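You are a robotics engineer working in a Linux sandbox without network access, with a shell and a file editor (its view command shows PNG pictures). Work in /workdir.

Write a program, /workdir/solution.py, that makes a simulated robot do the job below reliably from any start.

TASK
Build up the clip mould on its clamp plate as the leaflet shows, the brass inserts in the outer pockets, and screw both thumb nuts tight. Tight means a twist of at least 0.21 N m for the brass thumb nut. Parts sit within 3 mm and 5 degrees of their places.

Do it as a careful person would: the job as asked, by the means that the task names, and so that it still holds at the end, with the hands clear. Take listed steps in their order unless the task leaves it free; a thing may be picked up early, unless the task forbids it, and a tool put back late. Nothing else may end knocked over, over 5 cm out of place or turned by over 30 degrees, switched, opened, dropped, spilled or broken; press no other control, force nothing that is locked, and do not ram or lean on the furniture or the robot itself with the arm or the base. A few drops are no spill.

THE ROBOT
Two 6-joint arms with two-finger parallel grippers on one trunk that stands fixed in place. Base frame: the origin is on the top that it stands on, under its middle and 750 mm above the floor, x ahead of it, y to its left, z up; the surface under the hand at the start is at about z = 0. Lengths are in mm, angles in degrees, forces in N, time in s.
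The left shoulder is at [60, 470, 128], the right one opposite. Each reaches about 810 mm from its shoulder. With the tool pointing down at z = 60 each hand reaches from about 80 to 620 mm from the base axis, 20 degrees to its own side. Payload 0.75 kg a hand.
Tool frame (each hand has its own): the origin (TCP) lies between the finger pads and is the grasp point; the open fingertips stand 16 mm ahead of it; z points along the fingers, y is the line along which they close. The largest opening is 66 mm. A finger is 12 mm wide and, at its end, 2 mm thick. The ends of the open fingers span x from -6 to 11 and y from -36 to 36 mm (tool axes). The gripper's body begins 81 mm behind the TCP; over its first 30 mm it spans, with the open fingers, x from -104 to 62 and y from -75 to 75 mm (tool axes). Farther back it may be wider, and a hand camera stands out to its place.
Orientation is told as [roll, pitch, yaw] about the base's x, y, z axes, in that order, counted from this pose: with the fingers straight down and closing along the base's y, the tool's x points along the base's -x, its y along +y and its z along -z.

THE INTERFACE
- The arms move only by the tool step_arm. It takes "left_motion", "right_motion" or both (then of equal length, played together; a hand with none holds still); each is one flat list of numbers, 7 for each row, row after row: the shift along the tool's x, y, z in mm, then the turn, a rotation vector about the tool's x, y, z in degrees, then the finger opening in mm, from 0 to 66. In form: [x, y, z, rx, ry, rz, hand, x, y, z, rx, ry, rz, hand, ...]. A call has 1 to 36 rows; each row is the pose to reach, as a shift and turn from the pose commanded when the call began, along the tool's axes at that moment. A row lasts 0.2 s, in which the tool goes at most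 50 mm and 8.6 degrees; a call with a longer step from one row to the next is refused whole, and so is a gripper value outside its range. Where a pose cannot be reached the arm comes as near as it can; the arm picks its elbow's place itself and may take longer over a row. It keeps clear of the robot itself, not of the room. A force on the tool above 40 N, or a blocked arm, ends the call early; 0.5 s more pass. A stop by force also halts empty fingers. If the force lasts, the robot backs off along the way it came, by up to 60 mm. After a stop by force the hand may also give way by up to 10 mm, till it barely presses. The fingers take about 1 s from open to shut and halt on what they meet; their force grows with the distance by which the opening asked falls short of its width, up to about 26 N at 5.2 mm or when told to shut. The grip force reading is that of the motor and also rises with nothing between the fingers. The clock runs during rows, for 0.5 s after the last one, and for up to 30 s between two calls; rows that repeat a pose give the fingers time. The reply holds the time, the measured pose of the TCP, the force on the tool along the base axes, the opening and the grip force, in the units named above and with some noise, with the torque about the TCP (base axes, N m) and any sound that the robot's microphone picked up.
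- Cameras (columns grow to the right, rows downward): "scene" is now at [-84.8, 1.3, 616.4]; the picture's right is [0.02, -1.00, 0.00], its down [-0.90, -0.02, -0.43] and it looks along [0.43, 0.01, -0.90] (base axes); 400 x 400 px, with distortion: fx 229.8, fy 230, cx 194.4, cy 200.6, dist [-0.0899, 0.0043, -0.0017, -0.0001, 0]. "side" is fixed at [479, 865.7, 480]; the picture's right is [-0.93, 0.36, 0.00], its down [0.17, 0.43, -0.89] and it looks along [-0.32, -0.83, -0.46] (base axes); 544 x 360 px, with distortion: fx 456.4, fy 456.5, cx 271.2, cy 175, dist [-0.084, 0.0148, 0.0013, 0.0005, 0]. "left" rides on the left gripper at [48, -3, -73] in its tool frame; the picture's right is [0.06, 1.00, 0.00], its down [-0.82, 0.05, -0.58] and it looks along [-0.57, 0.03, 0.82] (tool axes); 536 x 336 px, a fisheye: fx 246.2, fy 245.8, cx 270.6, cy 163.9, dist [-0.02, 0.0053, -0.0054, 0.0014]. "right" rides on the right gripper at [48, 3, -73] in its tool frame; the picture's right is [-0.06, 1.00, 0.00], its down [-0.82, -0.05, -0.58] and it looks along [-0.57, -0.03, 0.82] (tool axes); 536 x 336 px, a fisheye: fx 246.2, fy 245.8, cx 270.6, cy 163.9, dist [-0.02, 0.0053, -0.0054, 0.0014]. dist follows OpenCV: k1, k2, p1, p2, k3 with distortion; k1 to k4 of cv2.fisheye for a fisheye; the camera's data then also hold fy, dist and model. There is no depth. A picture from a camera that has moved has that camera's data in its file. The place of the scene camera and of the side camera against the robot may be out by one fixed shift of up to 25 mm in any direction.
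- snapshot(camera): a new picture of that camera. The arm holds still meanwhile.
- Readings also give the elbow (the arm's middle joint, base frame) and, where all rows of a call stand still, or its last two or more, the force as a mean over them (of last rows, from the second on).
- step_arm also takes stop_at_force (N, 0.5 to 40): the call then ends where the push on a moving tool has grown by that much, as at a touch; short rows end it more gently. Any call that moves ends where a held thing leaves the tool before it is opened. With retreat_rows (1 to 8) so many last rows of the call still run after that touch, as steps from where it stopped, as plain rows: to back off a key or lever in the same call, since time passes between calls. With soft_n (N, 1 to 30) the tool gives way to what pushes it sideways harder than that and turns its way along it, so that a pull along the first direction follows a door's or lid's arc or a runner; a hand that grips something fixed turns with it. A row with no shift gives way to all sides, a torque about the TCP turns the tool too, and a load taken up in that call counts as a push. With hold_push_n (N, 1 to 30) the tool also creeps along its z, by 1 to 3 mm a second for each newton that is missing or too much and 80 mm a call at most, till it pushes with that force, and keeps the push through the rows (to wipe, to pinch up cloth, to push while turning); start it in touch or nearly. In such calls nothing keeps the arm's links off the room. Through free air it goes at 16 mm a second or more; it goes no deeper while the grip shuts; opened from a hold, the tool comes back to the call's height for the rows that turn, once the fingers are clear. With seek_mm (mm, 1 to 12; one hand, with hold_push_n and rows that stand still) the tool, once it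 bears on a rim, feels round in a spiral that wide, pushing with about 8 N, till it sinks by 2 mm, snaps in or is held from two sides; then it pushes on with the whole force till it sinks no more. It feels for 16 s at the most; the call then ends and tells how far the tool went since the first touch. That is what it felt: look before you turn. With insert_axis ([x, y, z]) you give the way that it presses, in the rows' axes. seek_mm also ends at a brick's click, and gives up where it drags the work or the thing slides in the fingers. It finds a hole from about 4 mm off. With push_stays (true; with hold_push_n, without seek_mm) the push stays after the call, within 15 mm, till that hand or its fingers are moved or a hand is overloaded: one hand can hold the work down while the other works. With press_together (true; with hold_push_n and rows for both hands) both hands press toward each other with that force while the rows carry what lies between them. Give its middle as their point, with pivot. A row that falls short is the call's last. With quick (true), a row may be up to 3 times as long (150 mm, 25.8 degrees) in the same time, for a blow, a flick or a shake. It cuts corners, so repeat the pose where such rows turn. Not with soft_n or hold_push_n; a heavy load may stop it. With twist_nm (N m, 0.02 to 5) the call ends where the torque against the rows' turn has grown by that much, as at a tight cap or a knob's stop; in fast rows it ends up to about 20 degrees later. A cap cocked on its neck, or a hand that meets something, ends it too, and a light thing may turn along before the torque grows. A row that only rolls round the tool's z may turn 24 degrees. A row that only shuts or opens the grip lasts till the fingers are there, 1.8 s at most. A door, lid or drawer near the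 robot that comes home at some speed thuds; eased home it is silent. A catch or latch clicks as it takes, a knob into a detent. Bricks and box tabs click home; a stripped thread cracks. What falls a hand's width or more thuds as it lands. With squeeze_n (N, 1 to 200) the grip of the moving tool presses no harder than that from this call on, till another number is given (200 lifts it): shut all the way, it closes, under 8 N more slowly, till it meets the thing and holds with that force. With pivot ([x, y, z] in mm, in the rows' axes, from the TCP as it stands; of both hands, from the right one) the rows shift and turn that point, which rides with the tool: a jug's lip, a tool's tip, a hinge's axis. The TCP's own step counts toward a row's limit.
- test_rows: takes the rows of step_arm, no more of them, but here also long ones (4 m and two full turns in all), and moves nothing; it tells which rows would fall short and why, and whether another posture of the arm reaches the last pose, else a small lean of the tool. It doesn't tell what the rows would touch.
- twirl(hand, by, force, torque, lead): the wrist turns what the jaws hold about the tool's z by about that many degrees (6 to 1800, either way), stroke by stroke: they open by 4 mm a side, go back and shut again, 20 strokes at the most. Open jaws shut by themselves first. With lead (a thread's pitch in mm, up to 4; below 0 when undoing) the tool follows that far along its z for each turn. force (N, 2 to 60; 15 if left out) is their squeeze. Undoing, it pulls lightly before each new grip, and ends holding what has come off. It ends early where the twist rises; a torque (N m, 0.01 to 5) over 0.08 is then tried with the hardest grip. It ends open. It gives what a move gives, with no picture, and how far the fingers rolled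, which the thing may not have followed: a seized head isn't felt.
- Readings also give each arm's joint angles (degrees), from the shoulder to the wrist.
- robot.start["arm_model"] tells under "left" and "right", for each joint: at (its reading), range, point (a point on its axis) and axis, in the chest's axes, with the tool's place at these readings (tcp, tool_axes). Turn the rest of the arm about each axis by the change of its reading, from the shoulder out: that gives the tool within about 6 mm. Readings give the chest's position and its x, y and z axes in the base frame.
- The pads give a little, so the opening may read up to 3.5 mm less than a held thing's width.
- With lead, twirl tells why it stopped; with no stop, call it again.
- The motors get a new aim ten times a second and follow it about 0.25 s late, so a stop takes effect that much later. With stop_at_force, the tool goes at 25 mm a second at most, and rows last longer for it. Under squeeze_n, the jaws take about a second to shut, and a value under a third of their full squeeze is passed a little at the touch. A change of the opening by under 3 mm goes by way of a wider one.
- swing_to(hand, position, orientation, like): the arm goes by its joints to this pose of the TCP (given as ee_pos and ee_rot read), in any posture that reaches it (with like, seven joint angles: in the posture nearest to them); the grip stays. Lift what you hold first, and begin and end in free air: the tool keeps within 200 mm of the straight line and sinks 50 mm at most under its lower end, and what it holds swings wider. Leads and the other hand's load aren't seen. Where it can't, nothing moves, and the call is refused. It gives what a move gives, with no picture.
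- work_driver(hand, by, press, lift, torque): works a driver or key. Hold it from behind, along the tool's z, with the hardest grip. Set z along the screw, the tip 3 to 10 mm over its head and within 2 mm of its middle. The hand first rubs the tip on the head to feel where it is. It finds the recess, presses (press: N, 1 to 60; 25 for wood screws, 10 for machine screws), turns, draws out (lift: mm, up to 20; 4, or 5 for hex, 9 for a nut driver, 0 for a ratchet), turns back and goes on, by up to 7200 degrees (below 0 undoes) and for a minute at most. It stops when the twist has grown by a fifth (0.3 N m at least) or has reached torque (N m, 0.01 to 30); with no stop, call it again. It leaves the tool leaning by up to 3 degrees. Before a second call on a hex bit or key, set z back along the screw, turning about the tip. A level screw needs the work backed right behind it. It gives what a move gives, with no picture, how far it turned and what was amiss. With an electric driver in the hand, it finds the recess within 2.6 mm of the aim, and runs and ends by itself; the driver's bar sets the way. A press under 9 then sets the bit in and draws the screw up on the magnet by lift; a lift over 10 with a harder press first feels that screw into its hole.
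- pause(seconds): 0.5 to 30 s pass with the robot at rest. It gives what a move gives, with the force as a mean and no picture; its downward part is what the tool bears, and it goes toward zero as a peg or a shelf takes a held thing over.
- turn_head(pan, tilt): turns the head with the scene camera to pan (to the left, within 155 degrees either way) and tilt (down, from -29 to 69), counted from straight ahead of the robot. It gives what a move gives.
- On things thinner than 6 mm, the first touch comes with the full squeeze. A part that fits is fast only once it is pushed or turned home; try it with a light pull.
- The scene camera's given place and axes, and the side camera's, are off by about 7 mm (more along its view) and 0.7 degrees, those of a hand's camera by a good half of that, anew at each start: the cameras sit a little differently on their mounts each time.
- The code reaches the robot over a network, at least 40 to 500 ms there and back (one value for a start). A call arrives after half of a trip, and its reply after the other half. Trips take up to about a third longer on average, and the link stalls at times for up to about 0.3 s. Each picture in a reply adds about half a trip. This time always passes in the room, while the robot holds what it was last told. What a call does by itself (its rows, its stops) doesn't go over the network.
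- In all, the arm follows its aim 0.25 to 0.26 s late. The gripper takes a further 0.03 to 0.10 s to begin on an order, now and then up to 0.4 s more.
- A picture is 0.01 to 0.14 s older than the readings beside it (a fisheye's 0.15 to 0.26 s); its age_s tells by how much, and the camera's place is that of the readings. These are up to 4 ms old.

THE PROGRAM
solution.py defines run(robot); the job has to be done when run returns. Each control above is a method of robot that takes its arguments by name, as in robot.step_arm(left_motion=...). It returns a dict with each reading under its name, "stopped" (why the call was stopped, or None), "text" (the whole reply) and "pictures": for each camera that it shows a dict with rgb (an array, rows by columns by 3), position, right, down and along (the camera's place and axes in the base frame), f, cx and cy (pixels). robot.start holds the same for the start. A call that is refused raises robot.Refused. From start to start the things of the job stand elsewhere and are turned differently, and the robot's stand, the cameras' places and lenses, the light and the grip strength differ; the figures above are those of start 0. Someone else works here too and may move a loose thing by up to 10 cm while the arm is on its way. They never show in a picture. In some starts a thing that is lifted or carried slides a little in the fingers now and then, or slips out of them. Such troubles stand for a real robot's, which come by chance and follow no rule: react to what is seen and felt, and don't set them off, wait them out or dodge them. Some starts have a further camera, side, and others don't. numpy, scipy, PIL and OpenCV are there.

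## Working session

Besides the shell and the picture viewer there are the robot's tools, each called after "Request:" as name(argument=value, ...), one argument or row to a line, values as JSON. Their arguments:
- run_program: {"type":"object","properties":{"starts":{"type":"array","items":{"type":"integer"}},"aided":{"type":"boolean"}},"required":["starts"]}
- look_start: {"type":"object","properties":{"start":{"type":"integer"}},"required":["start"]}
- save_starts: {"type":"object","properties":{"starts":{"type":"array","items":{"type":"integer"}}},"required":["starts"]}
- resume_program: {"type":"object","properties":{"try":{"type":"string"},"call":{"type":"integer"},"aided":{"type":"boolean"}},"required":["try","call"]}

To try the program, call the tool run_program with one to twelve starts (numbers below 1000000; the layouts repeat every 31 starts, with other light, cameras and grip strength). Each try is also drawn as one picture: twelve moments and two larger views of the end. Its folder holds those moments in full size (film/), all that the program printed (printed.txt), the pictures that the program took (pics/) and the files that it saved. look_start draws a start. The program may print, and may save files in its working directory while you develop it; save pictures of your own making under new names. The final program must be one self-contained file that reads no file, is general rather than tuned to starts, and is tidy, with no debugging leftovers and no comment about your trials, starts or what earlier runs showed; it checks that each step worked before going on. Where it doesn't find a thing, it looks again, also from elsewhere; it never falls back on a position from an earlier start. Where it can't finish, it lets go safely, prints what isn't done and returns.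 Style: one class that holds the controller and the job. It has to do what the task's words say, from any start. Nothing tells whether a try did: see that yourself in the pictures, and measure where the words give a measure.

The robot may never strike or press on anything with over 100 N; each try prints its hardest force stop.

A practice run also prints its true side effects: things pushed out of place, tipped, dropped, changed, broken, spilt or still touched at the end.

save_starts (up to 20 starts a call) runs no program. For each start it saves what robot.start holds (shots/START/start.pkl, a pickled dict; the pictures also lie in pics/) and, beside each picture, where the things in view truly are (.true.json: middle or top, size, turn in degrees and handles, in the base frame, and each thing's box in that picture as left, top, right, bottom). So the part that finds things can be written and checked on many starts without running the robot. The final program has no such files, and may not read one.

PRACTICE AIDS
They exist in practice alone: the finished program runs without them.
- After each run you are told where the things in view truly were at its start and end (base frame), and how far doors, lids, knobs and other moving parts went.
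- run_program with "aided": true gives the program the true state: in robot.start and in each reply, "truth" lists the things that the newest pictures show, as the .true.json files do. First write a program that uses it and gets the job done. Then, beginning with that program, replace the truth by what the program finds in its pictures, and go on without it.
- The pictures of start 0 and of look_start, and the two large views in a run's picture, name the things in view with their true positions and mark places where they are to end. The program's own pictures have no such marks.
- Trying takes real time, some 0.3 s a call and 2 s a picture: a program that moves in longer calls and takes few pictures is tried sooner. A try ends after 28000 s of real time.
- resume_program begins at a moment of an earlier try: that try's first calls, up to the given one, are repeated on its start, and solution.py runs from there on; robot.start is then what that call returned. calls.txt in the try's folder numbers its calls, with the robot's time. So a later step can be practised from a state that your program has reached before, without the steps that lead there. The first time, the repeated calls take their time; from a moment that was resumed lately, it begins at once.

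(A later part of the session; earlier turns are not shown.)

```bash
cd /workdir && cat src/a_head.py src/b_cam.py src/c_fit.py src/d_hand.py src/e_kin.py
```

```text
"""Builds up the clip mould on its clamp plate and tightens both thumb nuts.

Lengths are in mm, angles in degrees unless a name says otherwise; poses are 4 x 4 matrices.
The arms are soft and their readings only roughly true, so every grasp and every fit is
steered by the hand cameras: wire models of the parts are fitted to the edges in the pictures.
"""
from functools import lru_cache
from types import SimpleNamespace as Record

import cv2
import numpy as np
from scipy.spatial.transform import Rotation


# ---------------------------------------------------------------- poses

def pose(position=(0, 0, 0), turn=(0, 0, 0)):
    """Pose from a position and a rotation vector."""
    T = np.eye(4)
    T[:3, :3] = cv2.Rodrigues(np.radians(np.asarray(turn, float)))[0]
    T[:3, 3] = position
    return T


def upright(x, y, z=0.0, yaw=0.0):
    return pose((x, y, z), (0, 0, yaw))


def inverse(T):
    out = np.eye(4)
    out[:3, :3] = T[:3, :3].T
    out[:3, 3] = -T[:3, :3].T @ T[:3, 3]
    return out


def twist(T):
    """Position and rotation vector of a pose, as six numbers."""
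    R = T[:3, :3]
    axis = np.array([R[2, 1] - R[1, 2], R[0, 2] - R[2, 0], R[1, 0] - R[0, 1]]) / 2
    angle = np.degrees(np.arctan2(np.linalg.norm(axis), (np.trace(R) - 1) / 2))
    return np.concatenate([T[:3, 3], unit(axis) * angle])


def lifted(T, by):
    return pose((0, 0, by)) @ T


def moved(T, points):
    return np.asarray(points, float) @ T[:3, :3].T + T[:3, 3]


def apart(A, B):
    """The level distance between two poses."""
    return np.linalg.norm(A[:2, 3] - B[:2, 3])


def yaw_of(T):
    return np.degrees(np.arctan2(T[1, 0], T[0, 0]))


def tilt_of(T):
    return np.degrees(np.arccos(np.clip(abs(T[2, 2]), 0, 1)))


def wrap(angle, period=360.0):
    return (angle + period / 2) % period - period / 2


def unit(v):
    return v / (np.linalg.norm(v, axis=-1, keepdims=True) + 1e-12)


DOWN = pose(turn=(0, 180, 0))


# ---------------------------------------------------------------- cameras

def make_view(picture):
    """A picture with its lens, its reported pose and its colour channels."""
    T = np.eye(4)
    u, _, vt = np.linalg.svd(np.array([picture["right"], picture["down"], picture["along"]], float).T)
    T[:3, :3], T[:3, 3] = u @ vt, picture["position"]
    rgb = np.asarray(picture["rgb"], np.float32)
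    view = Record(T=T, rgb=rgb, f=np.array([picture["f"], picture.get("fy", picture["f"])], float),
                  c=np.array([picture["cx"], picture["cy"]], float),
                  k=np.r_[np.asarray(picture.get("dist", []), float), np.zeros(5)],
                  fisheye=picture.get("model") == "fisheye", clear=np.ones(rgb.shape[:2], np.uint8))
    if view.fisheye:
        rows, cols = np.indices(rgb.shape[:2])
        view.clear[np.hypot(cols - view.c[0], rows - view.c[1]) > 0.475 * rgb.shape[1]] = 0
    balance(view)
    return view


def balance(view, where=None):
    """Sets the channels (light, red-green, yellow-blue) so that the mat is a neutral 100."""
    pixels = view.rgb[(view.clear if where is None else where) > 0][::7]
    light = pixels.mean(1)
    grey = pixels[(np.ptp(pixels, axis=1) < 0.3 * light) & (light > 55) & (light < 200)]
    mat = np.median(grey if len(grey) > 100 else pixels, axis=0)
    r, g, b = cv2.split(view.rgb * (100 / np.maximum(mat, 20)).astype(np.float32))
    view.chan = cv2.merge([(r + g + b) / 3, r - g, (r + g) / 2 - b])


def project(view, points):
    """Pixels of points that are given in the camera's frame."""
    x, y, z = points[..., 0], points[..., 1], points[..., 2]
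    k = view.k
    if view.fisheye:
        r = np.hypot(x, y) + 1e-9
        t = np.arctan2(r, z)
        s = np.minimum(t * t, 2.0)
        g = t * (1 + s * (k[0] + s * (k[1] + s * (k[2] + s * k[3])))) / r
        return np.stack([x * g, y * g], -1) * view.f + view.c
    z = np.maximum(z, 1e-3)
    x, y = x / z, y / z
    s = np.minimum(x * x + y * y, 3.0)
    g = 1 + s * (k[0] + s * (k[1] + s * k[4]))
    return np.stack([x * g + 2 * k[2] * x * y + k[3] * (s + 2 * x * x),
                     y * g + k[2] * (s + 2 * y * y) + 2 * k[3] * x * y], -1) * view.f + view.c


def rays(view, pixels):
    """Unit directions, in the camera's frame, of pixels."""
    pixels = np.asarray(pixels, float)
    ideal = (pixels - view.c) / view.f
    for _ in range(12):
        if view.fisheye:
            t = np.linalg.norm(ideal, axis=-1, keepdims=True) + 1e-9
            ray = np.concatenate([ideal / t * np.sin(t), np.cos(t)], -1)
        else:
            ray = np.concatenate([ideal, np.ones_like(ideal[..., :1])], -1)
        ideal = ideal + (pixels - project(view, ray)) / view.f
    return unit(ray)


def on_level(view, camera, pixels, z):
    """Where the rays through pixels meet the level z."""
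    ray = rays(view, pixels) @ camera[:3, :3].T
    return camera[:3, 3] + ray * ((z - camera[2, 3]) / np.minimum(ray[..., 2], -1e-3))[..., None]


def lookup(image, pixels):
    return cv2.remap(image, pixels[..., 0].astype(np.float32), pixels[..., 1].astype(np.float32),
                     cv2.INTER_LINEAR, borderMode=cv2.BORDER_REPLICATE)


def in_sight(view, pixels, margin=3):
    rows, cols = view.clear.shape
    u, v = pixels[..., 0], pixels[..., 1]
    inside = (u > margin) & (u < cols - 1 - margin) & (v > margin) & (v < rows - 1 - margin)
    return inside & (view.clear[np.clip(v + 0.5, 0, rows - 1).astype(int),
                                np.clip(u + 0.5, 0, cols - 1).astype(int)] > 0)


# ---------------------------------------------------------------- wire models
# A model is a list of items. An edge point is a row of: place (3), direction along the edge (3),
# direction across it to the side that is expected darker (3), whether that is known, and weight.

def line(a, b, dark=None, weight=1.0, step=2.5):
    a, b = np.asarray(a, float), np.asarray(b, float)
    length = np.linalg.norm(b - a)
    count = max(2, int(length / step))
    rows = np.zeros((count, 11))
    rows[:, :3] = a + (b - a) * np.linspace(1.2 / length, 1 - 1.2 / length, count)[:, None]
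    rows[:, 3:6] = (b - a) / length
    rows[:, 6:10] = 0 if dark is None else (*dark, 1)
    rows[:, 10] = weight
    return [Record(edge=rows)]


def circle(x, y, z, radius, dark=0, weight=1.0):
    """dark: +1 where the outside is darker, -1 where the inside is, 0 where unknown."""
    a = np.linspace(0, 2 * np.pi, int(np.clip(radius * 4, 12, 56)), endpoint=False)
    out = np.c_[np.cos(a), np.sin(a), 0 * a]
    return [Record(edge=np.c_[out * radius + (x, y, z), -out[:, 1], out[:, 0], 0 * a, out * dark,
                              np.full_like(a, abs(dark)), np.full_like(a, weight)])]


def frame(x, y, z, length, width, dark=0, weight=1.0, step=2.5):
    corners = np.array([(1, 1), (-1, 1), (-1, -1), (1, -1), (1, 1)]) * (length / 2, width / 2) + (x, y)
    outs = [(0, 1, 0), (-1, 0, 0), (0, -1, 0), (1, 0, 0)]
    return [item for a, b, out in zip(corners, corners[1:], outs)
            for item in line((*a, z), (*b, z), np.multiply(out, dark) if dark else None, weight, step)]


def block(length, width, low, high, dark=0, foot=0.5, step=2.5):
    """A box on the z axis; foot weighs its lower edges against those of its top."""
    items = solid((-length / 2, -width / 2, low), (length / 2, width / 2, high))
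    items += frame(0, 0, high, length, width, dark, 1.0, step)
    if foot:
        items += frame(0, 0, low, length, width, 0, foot, step)
        for x in (-length / 2, length / 2):
            for y in (-width / 2, width / 2):
                items += line((x, y, low), (x, y, high), None, foot, step)
    return items


def solid(low, high):
    """A box whose edges are not looked for."""
    return [Record(box=np.array([low, high], float))]


def post(x, y, radius, low, high, dark=0, top=1.0, side=0.5, foot=0.0):
    """An upright cylinder, with the weights of its top rim, its flanks and its lower rim."""
    items = [Record(post=(x, y, radius, low, high), weight=side)]
    if top:
        items += circle(x, y, high, radius, dark, top)
    if foot:
        items += circle(x, y, low, radius, 0, foot)
    return items


def model(items, rest=pose()):
    """Packs items for fitting; rest is their pose in the model's frame."""
    edges = [item.edge for item in items if hasattr(item, "edge")]
    posts = [(*item.post, item.weight) for item in items if hasattr(item, "post")]
    boxes = [item.box for item in items if hasattr(item, "box")]
    corners = np.vstack(boxes + [[(x - r, y - r, low), (x + r, y + r, high)] for x, y, r, low, high, _ in posts]
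                        or edges)[:, :3]
    return Record(edges=np.vstack(edges), group=np.repeat(np.arange(len(edges)), [len(e) for e in edges]),
                  boxes=boxes, posts=posts, low=corners.min(0), high=corners.max(0), rest=rest)


def gap(shape, T, points, enough=30.0):
    """How far the nearest of some points is from a shape at T; below zero inside it."""
    points = moved(inverse(T @ shape.rest), points)
    points = points[((points > shape.low - enough) & (points < shape.high + enough)).all(1)]
    if not len(points):
        return enough
    outside = [np.maximum(low - points, points - high) for low, high in shape.boxes]
    outside += [np.c_[np.hypot(*(points[:, :2] - (x, y)).T) - r, np.maximum(low - points[:, 2], points[:, 2] - high)]
                for x, y, r, low, high, _ in shape.posts]
    return min(enough, *((np.linalg.norm(np.maximum(d, 0), axis=1) + np.minimum(d.max(1), 0)).min() for d in outside))


def hidden(shape, points, eye, grow=-0.2):
    """Which points (in the shape's frame) the shape hides from the eye."""
    ray = eye - points
    ray[np.abs(ray) < 1e-9] = 1e-9
    out = np.zeros(len(points), bool)
    for low, high in shape.boxes:
        a, b = (low - grow - points) / ray, (high + grow - points) / ray
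        out |= np.maximum(np.minimum(a, b).max(1), 0) < np.minimum(np.maximum(a, b).min(1), 1)
    square = (ray[:, :2] ** 2).sum(1)
    for x, y, radius, low, high, _ in shape.posts:
        off = points[:, :2] - (x, y)
        mid = -(off * ray[:, :2]).sum(1) / square
        half = np.sqrt(np.maximum(mid ** 2 - ((off ** 2).sum(1) - (radius + grow) ** 2) / square, 0))
        a, b = (low - grow - points[:, 2]) / ray[:, 2], (high + grow - points[:, 2]) / ray[:, 2]
        out |= (np.maximum(np.maximum(mid - half, np.minimum(a, b)), 0)
                < np.minimum(np.minimum(mid + half, np.maximum(a, b)), 1))
    return out


def behind(shape, T, point, eye, grow=2.0):
    """Whether a shape at T covers a point as seen from the eye."""
    back = inverse(T @ shape.rest)
    return hidden(shape, moved(back, [point]), moved(back, eye), grow)[0]


def outline(view, shape, T, others=()):
    """The edge points of a shape at T (camera frame) that can be seen; others are (shape, pose) in the way."""
    T = T @ shape.rest
    eye = inverse(T)[:3, 3]
    rows, groups = [shape.edges], [shape.group]
    for x, y, radius, low, high, weight in shape.posts:
        off = eye[:2] - (x, y)
        if weight and np.hypot(*off) > 1.5 * radius and high - low > 3:
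            for side in (-1, 1):
                a = np.arctan2(off[1], off[0]) + side * np.arccos(radius / np.hypot(*off))
                foot = (x + radius * np.cos(a), y + radius * np.sin(a))
                rows.append(line((*foot, low), (*foot, high), None, weight)[0].edge)
                groups.append(np.full(len(rows[-1]), 1000 + len(rows)))
    rows, groups = np.vstack(rows), np.concatenate(groups)
    points = moved(T, rows[:, :3])
    pixels = project(view, points)
    keep = in_sight(view, pixels) & (points[:, 2] > 5)
    keep[keep] = ~hidden(shape, rows[keep, :3], eye)
    for other, place in others:
        back = inverse(place @ other.rest)
        keep[keep] = ~hidden(other, moved(back, points[keep]), back[:3, 3], 1.0)
    rows, groups, points, pixels = rows[keep], groups[keep], points[keep], pixels[keep]
    along = project(view, points + 0.1 * rows[:, 3:6] @ T[:3, :3].T) - pixels
    size = np.linalg.norm(along, axis=1) * 10 * np.linalg.norm(points, axis=1) / view.f[0]
    along = unit(along)
    normal = np.c_[-along[:, 1], along[:, 0]]
    across = project(view, points + 0.1 * rows[:, 6:9] @ T[:3, :3].T) - pixels
    normal[(across * normal).sum(1) < 0] *= -1
    weight = rows[:, 10] * np.clip(size * 1.5, 0, 1)
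    if 0 < len(rows) < 1500:
        gap = pixels[:, None] - pixels[None]
        crowded = ((np.abs((gap * normal[:, None]).sum(2)) < 2.2) & (np.abs((gap * along[:, None]).sum(2)) < 3)
                   & (groups[:, None] != groups[None]) & (rows[:, 10][None] >= rows[:, 10][:, None])).any(1)
        weight[crowded] *= 0.3
    return Record(points=moved(shape.rest, rows[:, :3]), pixels=pixels, normal=normal, signed=rows[:, 9] > 0, weight=weight)


def edge_strength(view, seen, offsets):
    """How much of a fitting edge lies at each offset along the normal of each edge point."""
    along = np.c_[-seen.normal[:, 1], seen.normal[:, 0]]
    pad = np.r_[offsets[0] + np.arange(-4, 0) / 2, offsets, offsets[-1] + np.arange(1, 5) / 2]
    grid = seen.pixels[:, None] + pad[None, :, None] * seen.normal[:, None]
    profile = sum(lookup(view.chan, grid + s * along[:, None]) for s in (-1, 0, 1)) / 3
    taps = np.arange(-4, 5) / 2
    taps = taps * np.exp(-taps ** 2 / 1.1)
    taps /= (taps * np.arange(-4, 5) / 2).sum()
    slope = sum(t * profile[:, i:i + len(offsets)] for i, t in enumerate(taps))
    light = np.where(seen.signed[:, None], np.minimum(slope[..., 0], 0), slope[..., 0])
    strength = np.sqrt(light ** 2 + 0.6 * (slope[..., 1:] ** 2).sum(2))
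    return strength * in_sight(view, grid[:, 4:-4], 1)


def edge_candidates(view, seen, reach):
    """Offsets and merits of the four best edges near each edge point."""
    offsets = np.arange(-reach, reach + 0.1, 0.5)
    s = edge_strength(view, seen, offsets)
    left, mid, right = s[:, :-2], s[:, 1:-1], s[:, 2:]
    peak = (mid > left) & (mid >= right) & (mid > 2.5) & (left > 0) & (right > 0)
    where = offsets[1:-1] + 0.25 * (left - right) / np.minimum(left - 2 * mid + right, -1e-6)
    merit = peak * np.minimum(mid / 8, 1) * (mid / (s.max(1, keepdims=True) + 1e-6)) ** 0.5
    best = np.argsort(-merit, axis=1)[:, :4]
    return np.take_along_axis(where, best, 1), np.take_along_axis(merit, best, 1)


def pixel_jacobian(view, seen, T):
    """How each edge point moves along its normal with the six numbers of a small move of the shape."""
    base = project(view, moved(T, seen.points))
    columns = []
    for step in np.eye(6) * 0.01:
        shifted = project(view, moved(T @ pose(step[:3], step[3:]), seen.points))
        columns.append(((shifted - base) * seen.normal).sum(1) / 0.01)
    return np.array(columns).T


def fit(view, shape, start, prior, doubt, others=(), reaches=(5, 3, 2)):
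    """Fits a shape's pose in the camera's frame to the edges in a view.

    doubt is the covariance of the prior pose. The result has the pose, its covariance, the share
    of the visible outline that was found, and how far it strays from the prior.
    """
    stiffness = np.linalg.inv(doubt)
    T, result = start, Record(T=prior, cov=doubt, share=0.0, count=0.0, rms=1.0, stray=0.0)
    for reach in reaches:
        seen = outline(view, shape, T, others)
        if len(seen.points) < 8:
            return result
        where, merit = edge_candidates(view, seen, reach)
        J, off, step = pixel_jacobian(view, seen, T), twist(inverse(prior) @ T), np.zeros(6)
        for scale in np.geomspace(max(0.6 * reach, 1.0), max(0.2 * reach, 0.7), 6):
            miss = where - (J @ step)[:, None]
            vote = merit / (1 + (miss / scale) ** 2) ** 2
            pick = vote.argmax(1)[:, None]
            miss, vote = np.take_along_axis(miss, pick, 1)[:, 0], np.take_along_axis(vote, pick, 1)[:, 0]
            w = 0.5 * vote * seen.weight / scale ** 2
            H = J.T @ (J * w[:, None]) + stiffness
            step = step + np.linalg.solve(H, J.T @ (w * miss) - stiffness @ (off + step))
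        T = T @ pose(step[:3], step[3:])
        good = seen.weight * (np.abs(miss) < 1.0) * (vote > 0.08)
        result = Record(T=T, cov=np.linalg.inv(H), share=good.sum() / seen.weight.sum(), count=good.sum(),
                        rms=np.sqrt((good * miss ** 2).sum() / max(good.sum(), 1e-6)),
                        stray=np.sqrt((off + step) @ stiffness @ (off + step)))
    return result


def search(view, shape, start, span, turns, others=(), keep=3):
    """The poses near start, within span (x, y, z of the shape) and at these turns, that suit the edges best."""
    if not hasattr(view, "slopes"):
        smooth = cv2.GaussianBlur(view.chan, (0, 0), 1.3) * np.float32([1, 0.8, 0.8])
        view.slopes = [cv2.Sobel(smooth, cv2.CV_32F, *d, scale=1 / 8) for d in ((1, 0), (0, 1))]
    found = []
    for turn in turns:
        T = start @ pose(turn=turn)
        seen = outline(view, shape, T, others)
        if len(seen.points) < 8:
            continue
        some = slice(None, None, 1 + len(seen.points) // 160)
        points, pixels = moved(T, seen.points[some]), seen.pixels[some]
        normal, weight = seen.normal[some].astype(np.float32), seen.weight[some]
        shift = np.array([project(view, points + axis) - pixels for axis in start[:3, :3].T])
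        pace = 1.7 / np.maximum(np.sqrt((shift ** 2).sum(2).mean(1)), 0.05)
        pace *= max(np.prod(2 * span / pace + 2) / 9000, 1) ** 0.5
        axes = [np.linspace(-s, s, 2 * int(s / p + 0.5) + 1) if s > p / 2 else [0.0] for s, p in zip(span, pace)]
        grid = np.stack(np.meshgrid(*axes), -1).reshape(-1, 3)
        at = pixels + np.einsum("ga,anp->gnp", grid, shift)
        slope = sum(lookup(s, at) * normal[:, i, None] for i, s in enumerate(view.slopes))
        light = np.where(seen.signed[some], np.minimum(slope[..., 0], 0), slope[..., 0])
        strength = np.sqrt(light ** 2 + (slope[..., 1:] ** 2).sum(2))
        merit = np.where(in_sight(view, at, 1), strength / (strength + 4), 0.25)
        score = merit @ weight / weight.sum()
        for _ in range(keep):
            best = score.argmax()
            if score[best] > 0:
                found.append((score[best], start @ pose(grid[best], turn)))
            score[np.abs((grid - grid[best]) / pace).max(1) < 2.5] = 0
    return [T for _, T in sorted(found, key=lambda item: -item[0])[:keep]]


def locate(view, shape, prior, doubt, others=()):
    """Searches as far about the prior pose as its covariance asks for, and gives the best fit."""
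    doubt = np.diag(np.square(doubt)) if np.ndim(doubt) == 1 else doubt
    spread = np.sqrt(np.diag(doubt))
    tips = [(-1.2 * s, 0, 1.2 * s) if s > 1.8 else (0,) for s in spread[3:5]]
    yaws = np.arange(-int(spread[5] / 2), int(spread[5] / 2) + 1) * 4.0
    turns = [(a, b, yaw) for a in tips[0] for b in tips[1] for yaw in yaws]
    starts = search(view, shape, prior, 2.5 * spread[:3] + 1, turns, others, 2 + len(turns) // 5)
    fits = [fit(view, shape, T, prior, doubt, others) for T in [prior] + starts]
    return max(fits, key=lambda result: result.share - 0.2 * result.rms - 0.003 * result.stray ** 2)

# ---------------------------------------------------------------- the gripper, in the tool's frame

PAD_X, TIP_Z = 3.6, 15.5     # middle of a finger tip, and how far it stands ahead of the TCP
FINGER_HULLS = (
    [(9, -0.3, 15.5), (-1.5, -0.3, 15.5), (10.5, 2, 12.5), (19, 22, -32), (21, 5, -44), (-27, 6.5, -53), (-27, 24, -53)],
    [(28.5, 5, -47), (28.5, 25, -47), (24, 25, -38), (24, 5, -38), (22, 32, -75), (22, 4, -75), (-27, 6.5, -53),
     (-27, 7, -70)])
HAND_BOXES = (((-35, -75, -111), (35, 75, -81)), ((35, -15, -95), (62, 15, -65)),
              ((-104, -25, -150), (-50, 25, -100)), ((-40, -40, -220), (40, 40, -111)))


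def finger_model(opening):
    items = []
    for side in (-1, 1):
        def point(x, y, z):
            return x, side * (y + opening / 2), z
        items += line(point(8.2, 0, 15.05), point(-1.1, -0.06, 14.95), (0, side, -1), step=1.2)
        items += line(point(-1.42, 0.09, 12.3), point(-23.53, 6.34, -45.85), (-1, side, 0))
        items += line(point(10.02, 1.14, 12.35), point(15.41, 13.91, -15.6), (-1, -side, 0), step=1.5)
    return model(items)


def finger_points(opening, count):
    """Points all over each convex piece of the fingers."""
    share = np.linspace(0, 1, count)[:, None, None]
    for side in (-1, 1):
        for hull in FINGER_HULLS:
            corners = (np.array(hull) + (0, opening / 2, 0)) * (1, side, 1)
            a, b = np.triu_indices(len(corners), 1)
            yield (corners[a] * share + corners[b] * (1 - share)).reshape(-1, 3)


@lru_cache(maxsize=None)
def hand_points(opening):
    points = list(finger_points(opening, 9))
    for low, high in HAND_BOXES:
        axes = [np.linspace(a, b, int((b - a) / 12) + 2) for a, b in zip(low, high)]
        grid = np.stack(np.meshgrid(*axes), -1).reshape(-1, 3)
        points.append(grid[((grid == low) | (grid == high)).any(1)])
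    return np.vstack(points)


def mask_fingers(view, mount, opening):
    """Takes the fingers out of a view; mount is the camera's pose in the tool's frame."""
    cover = np.zeros_like(view.clear)
    for points in finger_points(opening, 5):
        pixels = project(view, moved(inverse(mount), points))
        cv2.fillConvexPoly(cover, cv2.convexHull(np.round(pixels).astype(np.int32)), 1)
    view.clear[cv2.dilate(cover, np.ones((3, 3), np.uint8)) > 0] = 0
    balance(view)

# ---------------------------------------------------------------- arm kinematics

JOINTS = [0, 1, 3, 4, 5, 6]
EASY_REACH, LONGEST_REACH = 588.0, 596.0        # from shoulder to wrist


def arm_chain(description, chest):
    home = np.eye(4)
    home[:3, :3] = Rotation.from_matrix(np.array(description["tool_axes"]).T).as_matrix()
    home[:3, 3] = np.add(description["tcp"], chest)
    pick = {key: np.array(description[key], float)[JOINTS] for key in ("at", "range", "point", "axis")}
    return Record(at=pick["at"], limits=pick["range"], points=pick["point"] + chest, axes=unit(pick["axis"]), home=home)


def forward(chain, q):
    """The tool's pose at joint angles q, and how it moves (base axes, mm and degrees) per degree of each."""
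    T, axes, points = np.eye(4), [], []
    for point, axis, angle in zip(chain.points, chain.axes, q - chain.at):
        axes.append(T[:3, :3] @ axis)
        points.append(moved(T, point))
        turn = pose(turn=axis * angle)
        turn[:3, 3] = point - turn[:3, :3] @ point
        T = T @ turn
    T = T @ chain.home
    return T, np.c_[np.radians(np.cross(axes, T[:3, 3] - np.array(points))), axes].T


def solve(kinematics, goal, q):
    """Joint angles near q that put the tool at goal, and how far they fall short."""
    q, scale = np.array(q, float), np.array([1, 1, 1, 4, 4, 4])
    for _ in range(40):
        T, J = kinematics(q)
        miss = np.r_[goal[:3, 3] - T[:3, 3], twist(goal @ inverse(T))[3:]] * scale
        if np.abs(miss).max() < 0.005:
            break
        J = J * scale[:, None]
        step = np.linalg.solve(J.T @ J + 0.01 * np.eye(6), J.T @ miss)
        q += step * min(1, 20 / np.abs(step).max())
    return q, np.linalg.norm(miss)


def reach_of(chain, T):
    return np.linalg.norm(moved(T @ inverse(chain.home), chain.points[4]) - chain.points[1])


def leaned(chain, T, reach=EASY_REACH):
    """The tool's pose T, leaned outward about the finger tips as far as it takes to bring the wrist within reach."""
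    tips = moved(T, (0, 0, TIP_Z))
    axis = unit(np.cross(tips - chain.points[1], (0, 0, 1)))
    for _ in range(8):
        beyond = reach_of(chain, T) - reach
        if beyond < 0.2:
            break
        T = pose(tips, axis * min(beyond / 3.5, 8)) @ pose(-tips) @ T
    return T


# What is unknown about an arm, with its spread: the joints' zeros, their sag, the arm's foot, the
# camera's mount, and a rest that changes from place to place.
ZEROS, SAG, FOOT, MOUNT, REST = slice(0, 6), slice(6, 9), slice(9, 15), slice(15, 21), slice(21, 27)
ARM_SPREAD = np.array([2, 1, 1, 2.5, 2.5, 2.5] + [0.6, 0.6, 0.6] + [1, 1, 1.5, 0.2, 0.2, 0.01]
                      + [0.6, 0.6, 0.8, 0.3, 0.3, 0.3] + [0.6, 0.6, 0.8, 0.2, 0.2, 0.15])
MOULD, PART = slice(54, 57), slice(57, 60)       # x, y and yaw of the mould and of the part that is looked at


def true_tool(chain, errors, q):
    """Like forward, for an arm with these errors."""
    lean, stretch = np.sin(np.radians([q[1], q[1] + q[2]])) - (0.4, 0.9)
    a, b, c = errors[SAG]
    T, J = forward(chain, q + errors[ZEROS] + (0, a * lean + b * stretch, c * stretch, 0, 0, 0))
    foot = pose(chain.points[0])
    T = foot @ pose(*errors[FOOT].reshape(2, 3)) @ inverse(foot) @ T
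    return pose(T[:3, 3]) @ pose(*errors[REST].reshape(2, 3)) @ pose(-T[:3, 3]) @ T, J
```

```bash
cd /workdir && cat src/f_parts.py src/g_find.py
```

```text
# ---------------------------------------------------------------- the kit
# Each part has its origin in the middle of its underside, with x along the mould's length.

PLATE_TOP, PILLAR_TOP, STUD_TOP, STUD_X = 16.0, 87.5, 112.3, 66.0
THREAD_START, NUT_SEAT, PITCH = 104.5, 95.0, 1.5
BOTH = (-1, 1)

# Colours against the mat: red-green and yellow-blue per light, and the least and the most light.
MAT, WOOD, WHITE, BRIGHT = (0, 0, 55, 128), (0.3, 0.5, 80, 190), (0.03, 0.05, 150, 400), (0.04, 0.04, 122, 400)


def clamp_plate_items():
    items = block(214.5, 91, 1.6, PLATE_TOP, foot=0.3, step=4)
    for a in BOTH:
        items += post(a * STUD_X, 0, 5.8, PLATE_TOP, PILLAR_TOP, top=0, foot=0.3)
        items += post(a * STUD_X, 0, 4.67, PILLAR_TOP, STUD_TOP)
        items += post(a * 29, a * 19, 3.85, PLATE_TOP, 32, top=0.5, side=0.3, foot=0.3)
        for b in BOTH:
            items += post(a * 96, b * 34, 5.15, PLATE_TOP, 18.7, -1, side=0, foot=0.5)
            items += post(a * STUD_X, b * 19, 3.05, PLATE_TOP, 22, top=0.3, side=0.3, foot=0.3)
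    return items


def spacer_items():
    return (block(26, 56, 0, 34, foot=0.7) + circle(0, 0, 34, 6.3, -1)
            + circle(0, 19, 34, 3.3, -1) + circle(0, -19, 34, 3.3, -1))


def ejector_items():
    items = block(100, 56, 0, 9.5)
    for a in BOTH:
        items += circle(a * 29, a * 19, 9.5, 4.3, -1) + post(0, a * 20, 3, 9.5, 51.5, foot=0.3)
        items += post(a * 17, 0, 2, 9.5, 58, foot=0.3) + post(a * 41, 0, 2, 9.5, 58, foot=0.3)
    return items


def core_items():
    items = block(160, 56, 0, 18, 1, foot=0.3, step=3)
    for a in BOTH:
        items += circle(a * STUD_X, 0, 18, 6.15, -1) + circle(0, a * 20, 18, 3.6, -1)
        items += frame(a * 17, 0, 18, 21, 35) + frame(a * 41, 0, 18, 21, 35)
    return items


def cover_items():
    return block(160, 56, 0, 22, 1, foot=0.3, step=3) + [
        item for x in (-STUD_X, 0, STUD_X) for item in circle(x, 0, 22, 6.15, -1)]


def insert_items():
    return block(20, 34, 0, 16, foot=0.7, step=1.5) + circle(0, 0, 16, 2.9, -1, 0.5)


def tube_items(radius, bore, low, high):
    return post(0, 0, radius, low, high, side=1, foot=0.5) + circle(0, 0, high, bore, -1)


def bush_items():
    return (post(0, 0, 12, 10.5, 23, top=0, side=1, foot=0.7) + circle(0, 0, 24.5, 10.9)
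            + circle(0, 0, 24.5, 2.3, -1) + post(0, 0, 5.8, 0, 10.5, top=0, side=1, foot=0.7))


def stand_items():
    items = block(152, 44, 0, 4, foot=0, step=3) + block(28, 28, 4, 18, foot=0) + circle(0, 0, 18, 6, -1)
    return items + [item for a in BOTH for item in solid((a * 52 - 8.5, -17.5, 4), (a * 52 + 8.5, 17.5, 13))]


def leaflet_items():
    """The leaflet's board, before it is leaned back."""
    items = line((0, -210, 0), (0, 210, 0), (0, 0, -1), step=6) + solid((0.5, -210, 0), (150, 210, 297))
    return items + [item for a in BOTH for item in line((0, a * 210, 0), (0, a * 210, 110), (0, a, 0), step=3)]


def corner_items():
    """A leaflet that stands far to the right, of which the left corner of its foot shows."""
    return (line((0, 0, 0), (0, -130, 0), (0, 0, -1), step=3) + line((0, 0, 0), (130, 0, 0), (0, 1, 0), step=3)
            + [item for z in range(0, 260, 40) for item in solid((0.47 * z + 1, -420, z), (190, -1, z + 40))])


def body_items(feet):
    """The robot's own feet and the post of its head."""
    items = post(0, 0, 54, 0, 48) + [item for z in range(40, 560, 40) for item in post(-0.138 * z, 0, 30, z, z + 40)]
    return items + [item for x, y in feet for item in post(x, y, 104, 0, 14) + post(x, y, 72, 0, 180)]


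def shifted(items, offset):
    out = []
    for item in items:
        if hasattr(item, "edge"):
            out.append(Record(edge=item.edge + np.r_[offset, np.zeros(8)]))
        elif hasattr(item, "box"):
            out.append(Record(box=item.box + offset))
        else:
            out.append(Record(post=np.add(item.post, (*offset[:2], 0, offset[2], offset[2])), weight=item.weight))
    return out


def kind(name, items, size, colour, round_=False, tips=0.0, catches=(), seats=(), weight=0.0, rest=pose()):
    """tips: height of the finger tips on the part; catches: heights at which it can catch on its way down."""
    part = Record(name=name, items=items, shape=model(items), size=np.array(size, float), colour=colour, round=round_,
                  tips=tips, catches=catches, seats=list(seats), weight=weight)
    part.stances = [stance_of(part, rest, size, 0 if round_ else 180)]
    return part


def stance_of(part, rest, size, period, ground=MAT):
    """A way in which a part can rest; period is the turn after which it looks the same."""
    return Record(kind=part, rest=rest, shape=model(part.items, rest), size=np.array(size, float), period=period,
                  ground=ground, upright=rest[2, 2] > 0.8)


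LEAFLET = kind("leaflet", leaflet_items(), (200, 420, 265), WHITE, rest=pose(turn=(0, 25, 0)))
FAR_LEAFLET = kind("leaflet", corner_items(), (100, 100, 265), WHITE)
CLAMP_PLATE = kind("clamp plate", clamp_plate_items(), (214.5, 91, STUD_TOP), (0, -0.03, 70, 170))
STAND = kind("stand", stand_items(), (152, 44, 18), WOOD)
SPACER = kind("spacer", spacer_items(), (26, 56, 34), (-0.28, -0.72, 55, 130), False,
              18, (STUD_TOP, PILLAR_TOP, 22), [(a * STUD_X, 0, 16) for a in BOTH], 0.1)
EJECTOR = kind("ejector plate", ejector_items(), (100, 56, 58), (1.34, 0.8, 45, 110), False,
               3, (32,), [(0, 0, 16)], 0.15)
SPRING = kind("spring", tube_items(7, 3.8, 0, 23), (14, 14, 23), (0.22, 0.72, 80, 190), True,
              12, (67.5,), [(0, a * 20, 25.5) for a in BOTH])
CORE = kind("core plate", core_items(), (160, 56, 18), BRIGHT, False,
            4, (STUD_TOP, PILLAR_TOP, 74, 67.5), [(0, 0, 50)], 0.35)
BRASS_INSERT = kind("brass insert", insert_items(), (20, 34, 16), (0.25, 0.59, 70, 200), False,
                    10, (74, 68), [(a * 41, 0, 60) for a in BOTH])
BLACK_INSERT = kind("black insert", insert_items(), (20, 34, 16), (0.02, 0, 35, 125), False,
                    10, (74, 68), [(a * 17, 0, 60) for a in BOTH])
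COVER = kind("cover plate", cover_items(), (160, 56, 22), BRIGHT, False,
             7, (STUD_TOP, PILLAR_TOP, 76), [(0, 0, 68)], 0.45)
BUSH = kind("sprue bush", bush_items(), (24, 24, 24.5), (0.53, 0.58, 65, 150), True, 14, (90,), [(0, 0, 78.5)])
RING = kind("locating ring", tube_items(24, 12.2, 0, 10), (48, 48, 10), BRIGHT, True, 2.5, (104,), [(0, 0, 90)])
WASHER = kind("washer", tube_items(13, 5.4, 0, 5), (26, 26, 5), (0.08, 0.08, 20, 62), True,
              1, (STUD_TOP,), [(a * STUD_X, 0, 90) for a in BOTH])
NUT = kind("thumb nut", tube_items(15, 5, 5.5, 17), (30, 30, 17), (0.38, 0.91, 65, 170), True,
           7, (STUD_TOP,), [(a * STUD_X, 0, THREAD_START) for a in BOTH])
WASHER.stances.append(stance_of(WASHER, pose((0, 0, 13)), (26, 26, 18), 0, WOOD))
BUSH.stances.append(stance_of(BUSH, pose((-12.25, 0, 12), (0, 90, 0)), (24.5, 24, 24), 360))
SPRING.stances.append(stance_of(SPRING, pose((-11.5, 0, 7), (0, 90, 0)), (23, 14, 14), 180))
ORDER = [SPACER, EJECTOR, SPRING, CORE, BRASS_INSERT, BLACK_INSERT, COVER, BUSH, RING, WASHER, NUT]


def turns_of(period):
    """The turns that leave a thing looking the same."""
    return range(0, 360, period or 30)


def grips(stance):
    """Ways to take hold of a part in a stance, the plain ones first: the tool's pose in the part's frame."""
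    part = stance.kind
    middle = moved(stance.rest, (0, 0, part.tips + 4))
    for lean in (0, 12, -12, 25, -25, 45, -45):
        for yaw in range(0, stance.period or 90, 90):
            for shift in (0, -4) if part is EJECTOR else (0,):
                T = pose(middle, (0, 0, yaw)) @ DOWN @ pose((shift, 0, 0), (0, lean, 0)) @ pose((-PAD_X, 0, 4 - TIP_Z))
                lowest = moved(T, FINGER_HULLS[0][:2])[:, 2].min()
                T = inverse(stance.rest) @ lifted(T, max(1 - lowest, 0))
                width = part.size[np.abs(T[:3, 1]).argmax()]
                if width < 60 and T[2, 2] < -0.6:
                    yield Record(T=T, width=width, opening=min(width + 16, 66), lean=abs(lean))


# ---------------------------------------------------------------- finding things on the table

TABLE = np.array([(-60, -700), (720, 720)], float)      # the part of the table that is searched


def likeness(chan, colour):
    light = np.maximum(chan[..., 0], 20)
    red, yellow, darkest, lightest = colour
    off = ((chan[..., 1] / light - red) ** 2 + (chan[..., 2] / light - yellow) ** 2
           ) / (0.09 + 0.1 * np.hypot(red, yellow)) ** 2
    off += (np.maximum(np.maximum(darkest - light, light - lightest), 0) / 10) ** 2
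    return np.exp(-off / 2).astype(np.float32)


def colour_at(view, points, colour):
    """How like a colour a view is at points in the base frame, and which of them it shows."""
    pixels = project(view, moved(inverse(view.T), points))
    return likeness(lookup(view.chan, pixels[None])[0], colour), in_sight(view, pixels)


def ground_plan(view):
    """The view redrawn on the table's level, with the directions of its edges as doubled angles."""
    eye = view.T[:3, 3]
    cell, reach = max(1.05 * eye[2] / view.f[0], 1.0), 1.43 * eye[2]
    low, high = np.maximum(eye[:2] - reach, TABLE[0]), np.minimum(eye[:2] + reach, TABLE[1])
    xy = np.stack(np.meshgrid(*(np.arange(a, b, cell) for a, b in zip(low, high))), -1)
    pixels = project(view, moved(inverse(view.T), np.dstack([xy, 0 * xy[..., 0]])))
    seen = in_sight(view, pixels) & (np.linalg.norm(xy - eye[:2], axis=2) < reach)
    x, y, width, height = cv2.boundingRect(seen.astype(np.uint8))
    if min(width, height) < 10:
        return None
    xy, pixels, seen = (a[y:y + height, x:x + width] for a in (xy, pixels, seen))
    chan = lookup(view.chan, pixels)
    smooth = cv2.GaussianBlur(chan, (0, 0), 0.8)
    dx, dy = (cv2.Sobel(smooth, cv2.CV_32F, *d, scale=1 / 8) for d in ((1, 0), (0, 1)))
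    size = np.sqrt((dx ** 2 + dy ** 2).sum(2)) + 1e-3
    edges = np.dstack([(dx ** 2 - dy ** 2).sum(2), (2 * dx * dy).sum(2)]) * (seen / size / (size + 5))[..., None]
    return Record(xy=xy, cell=cell, chan=chan, seen=seen, edges=edges.astype(np.float32))


def pattern(shape):
    """The edges of a shape's main level as seen from straight above: places, directions, weights, level."""
    if not hasattr(shape, "pattern"):
        sky = Record(f=np.full(2, 2000.0), c=np.full(2, 300.0), k=np.zeros(5), fisheye=False, clear=np.ones((600, 600)))
        seen = outline(sky, shape, inverse(pose((0, 0, 2000), (180, 0, 0))))
        z = seen.points[:, 2]
        level = z[((np.abs(z[:, None] - z) < 3) @ seen.weight).argmax()]
        keep = np.abs(z - level) < 4
        shape.pattern = (seen.points[keep, :2], np.arctan2(-seen.normal[keep, 1], seen.normal[keep, 0]),
                         seen.weight[keep] / seen.weight[keep].sum(), level)
    return shape.pattern


def guesses(view, plan, stance, most=4, least=0.58):
    """The places on the table where the edges and the colours suit a stance best."""
    points, angles, weights, level = pattern(stance.shape)
    eye = view.T[:3, 3]
    swell = eye[2] / (eye[2] - level)
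    points = points * swell / plan.cell
    radius, narrow = int(np.linalg.norm(points, axis=1).max()) + 3, int(0.7 * stance.size[:2].min() / plan.cell)
    colour = likeness(plan.chan, stance.kind.colour) * plan.seen
    x, y, width, height = cv2.boundingRect((cv2.blur(colour, (narrow, narrow)) > 0.25).astype(np.uint8))
    if not width:
        return []
    image = cv2.copyMakeBorder(np.dstack([plan.edges, colour]), *[radius] * 4, cv2.BORDER_CONSTANT)
    image = image[y:y + height + 2 * radius, x:x + width + 2 * radius]
    yaws = np.linspace(0, stance.period, int(stance.period * radius / 170) + 1, endpoint=False)
    scores = []
    for yaw in np.radians(yaws):
        at = np.round(points @ [[np.cos(yaw), np.sin(yaw)], [-np.sin(yaw), np.cos(yaw)]]).astype(np.int32) + radius
        edges, face = np.zeros((2 * radius + 1,) * 2 + (2,), np.float32), np.zeros((2 * radius + 1,) * 2, np.float32)
        np.add.at(edges, (at[:, 1], at[:, 0]), np.c_[np.cos(2 * (angles + yaw)), np.sin(2 * (angles + yaw))] * weights[:, None])
        cv2.fillConvexPoly(face, cv2.convexHull(at), 1)
        scores.append(cv2.matchTemplate(image, np.dstack([edges, face * (0.4 / face.sum())]), cv2.TM_CCORR))
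    score, best, found = np.max(scores, axis=0), np.argmax(scores, axis=0), []
    while len(found) < most and score.max() > least:
        row, col = np.unravel_index(score.argmax(), score.shape)
        middle = eye[:2] + (plan.xy[y + row, x + col] - eye[:2]) / swell
        found.append(upright(*middle, 0, yaws[best[row, col]]))
        cv2.circle(score, (int(col), int(row)), narrow, 0, -1)
    return found


def rim(stance, grow, z):
    """Points round a stance's footprint, so far outside it."""
    a = np.linspace(0, 2 * np.pi, 32, endpoint=False)
    way = np.c_[np.cos(a), np.sin(a)]
    if stance.period:
        way /= np.abs(way).max(1, keepdims=True)
    return np.c_[way * (stance.size[:2] / 2 + grow), np.full(32, z)]


def verify(view, stance, place, others=(), spread=1.0):
    """Fits a stance near a place, and weighs its edges, its colour and the ground round it."""
    prior = inverse(view.T) @ place
    doubt = np.diag(np.square([4, 4, 2.5 * spread, spread, spread, 6 if stance.period else 0.01]))
    found = fit(view, stance.shape, prior, prior, doubt, others, (3, 2))
    T, level = view.T @ found.T, pattern(stance.shape)[3]
    face, shown = colour_at(view, moved(T, rim(stance, -0.13 * stance.size[:2].min(), level)), stance.kind.colour)
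    ground, open_ = colour_at(view, moved(T, rim(stance, 5 + 0.1 * level, level)), stance.ground)
    return Record(kind=stance.kind, stance=stance, T=upright(*T[:2, 3], 0, yaw_of(T)), seen_at=T, share=found.share,
                  merit=found.count * (2 - 1 / max(found.share, 0.01)) * (1 if stance.upright else 0.8),
                  shown=shown.mean(), distance=np.linalg.norm(found.T[:3, 3]), misses=[],
                  face=face[shown].sum() / max(shown.sum(), 1), ground=ground[open_].sum() / max(open_.sum(), 1))


def middle_of(thing):
    shape = thing.stance.shape
    return moved(thing.T @ shape.rest, (0, 0, 5) if thing.kind is EJECTOR else (shape.low + shape.high) / 2)


def clash(a, b, eye):
    """Whether two things take the same place in a view, so that only one of them can be real."""
    if {a.kind.name, b.kind.name} == {STAND.name, WASHER.name}:
        return False
    return behind(a.stance.shape, a.T, middle_of(b), eye) or behind(b.stance.shape, b.T, middle_of(a), eye)


def detect(view, kinds, fixed):
    """The things of these kinds that a view shows on the table; fixed are the (shape, pose) known to be there."""
    plan, eye = ground_plan(view), view.T[:3, 3]
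    if plan is None:
        return []
    candidates = [verify(view, stance, place) for part in kinds for stance in part.stances
                  for place in guesses(view, plan, stance)
                  if not any(behind(shape, T, moved(place, (0, 0, 6)), eye) for shape, T in fixed)]
    things = []
    for thing in sorted(candidates, key=lambda thing: -thing.merit):
        if (thing.share > 0.8 and min(thing.face, thing.ground) > 0.35 and thing.shown > 0.85
                and not any(clash(thing, other, eye) for other in things)):
            things.append(thing)
    return things


def find_leaflets(view):
    """The leaflets in a view of the head's camera, as (shape, pose); their size tells the camera's true height."""
    plan, eye, found = ground_plan(view), view.T[:3, 3], []
    for part, period, levels in ((LEAFLET, 180, (-28, -9, 9, 28)), (FAR_LEAFLET, 360, (0,))):
        stance = stance_of(part, part.stances[0].rest, part.size, period)
        places = [upright(*(T[:3, 3] + (eye - T[:3, 3]) * z / eye[2]), wrap(yaw_of(T), period))
                  for T in guesses(view, plan, stance, 6, 0.8) for z in levels]
        fits = [locate(view, stance.shape, inverse(view.T) @ T, (5, 12, 5, 0.1, 0.1, 1.9))
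                for T in places if abs(yaw_of(T)) < 45]
        for result in sorted(fits, key=lambda result: -result.count):
            T = view.T @ result.T
            T[2, 3] = 0
            edge = moved(T @ stance.rest, stance.shape.edges[:, :3])
            if result.share > 0.7 and all(gap(shape, other, edge) > 20 for shape, other in found):
                found.append((stance.shape, T))
    return found
```

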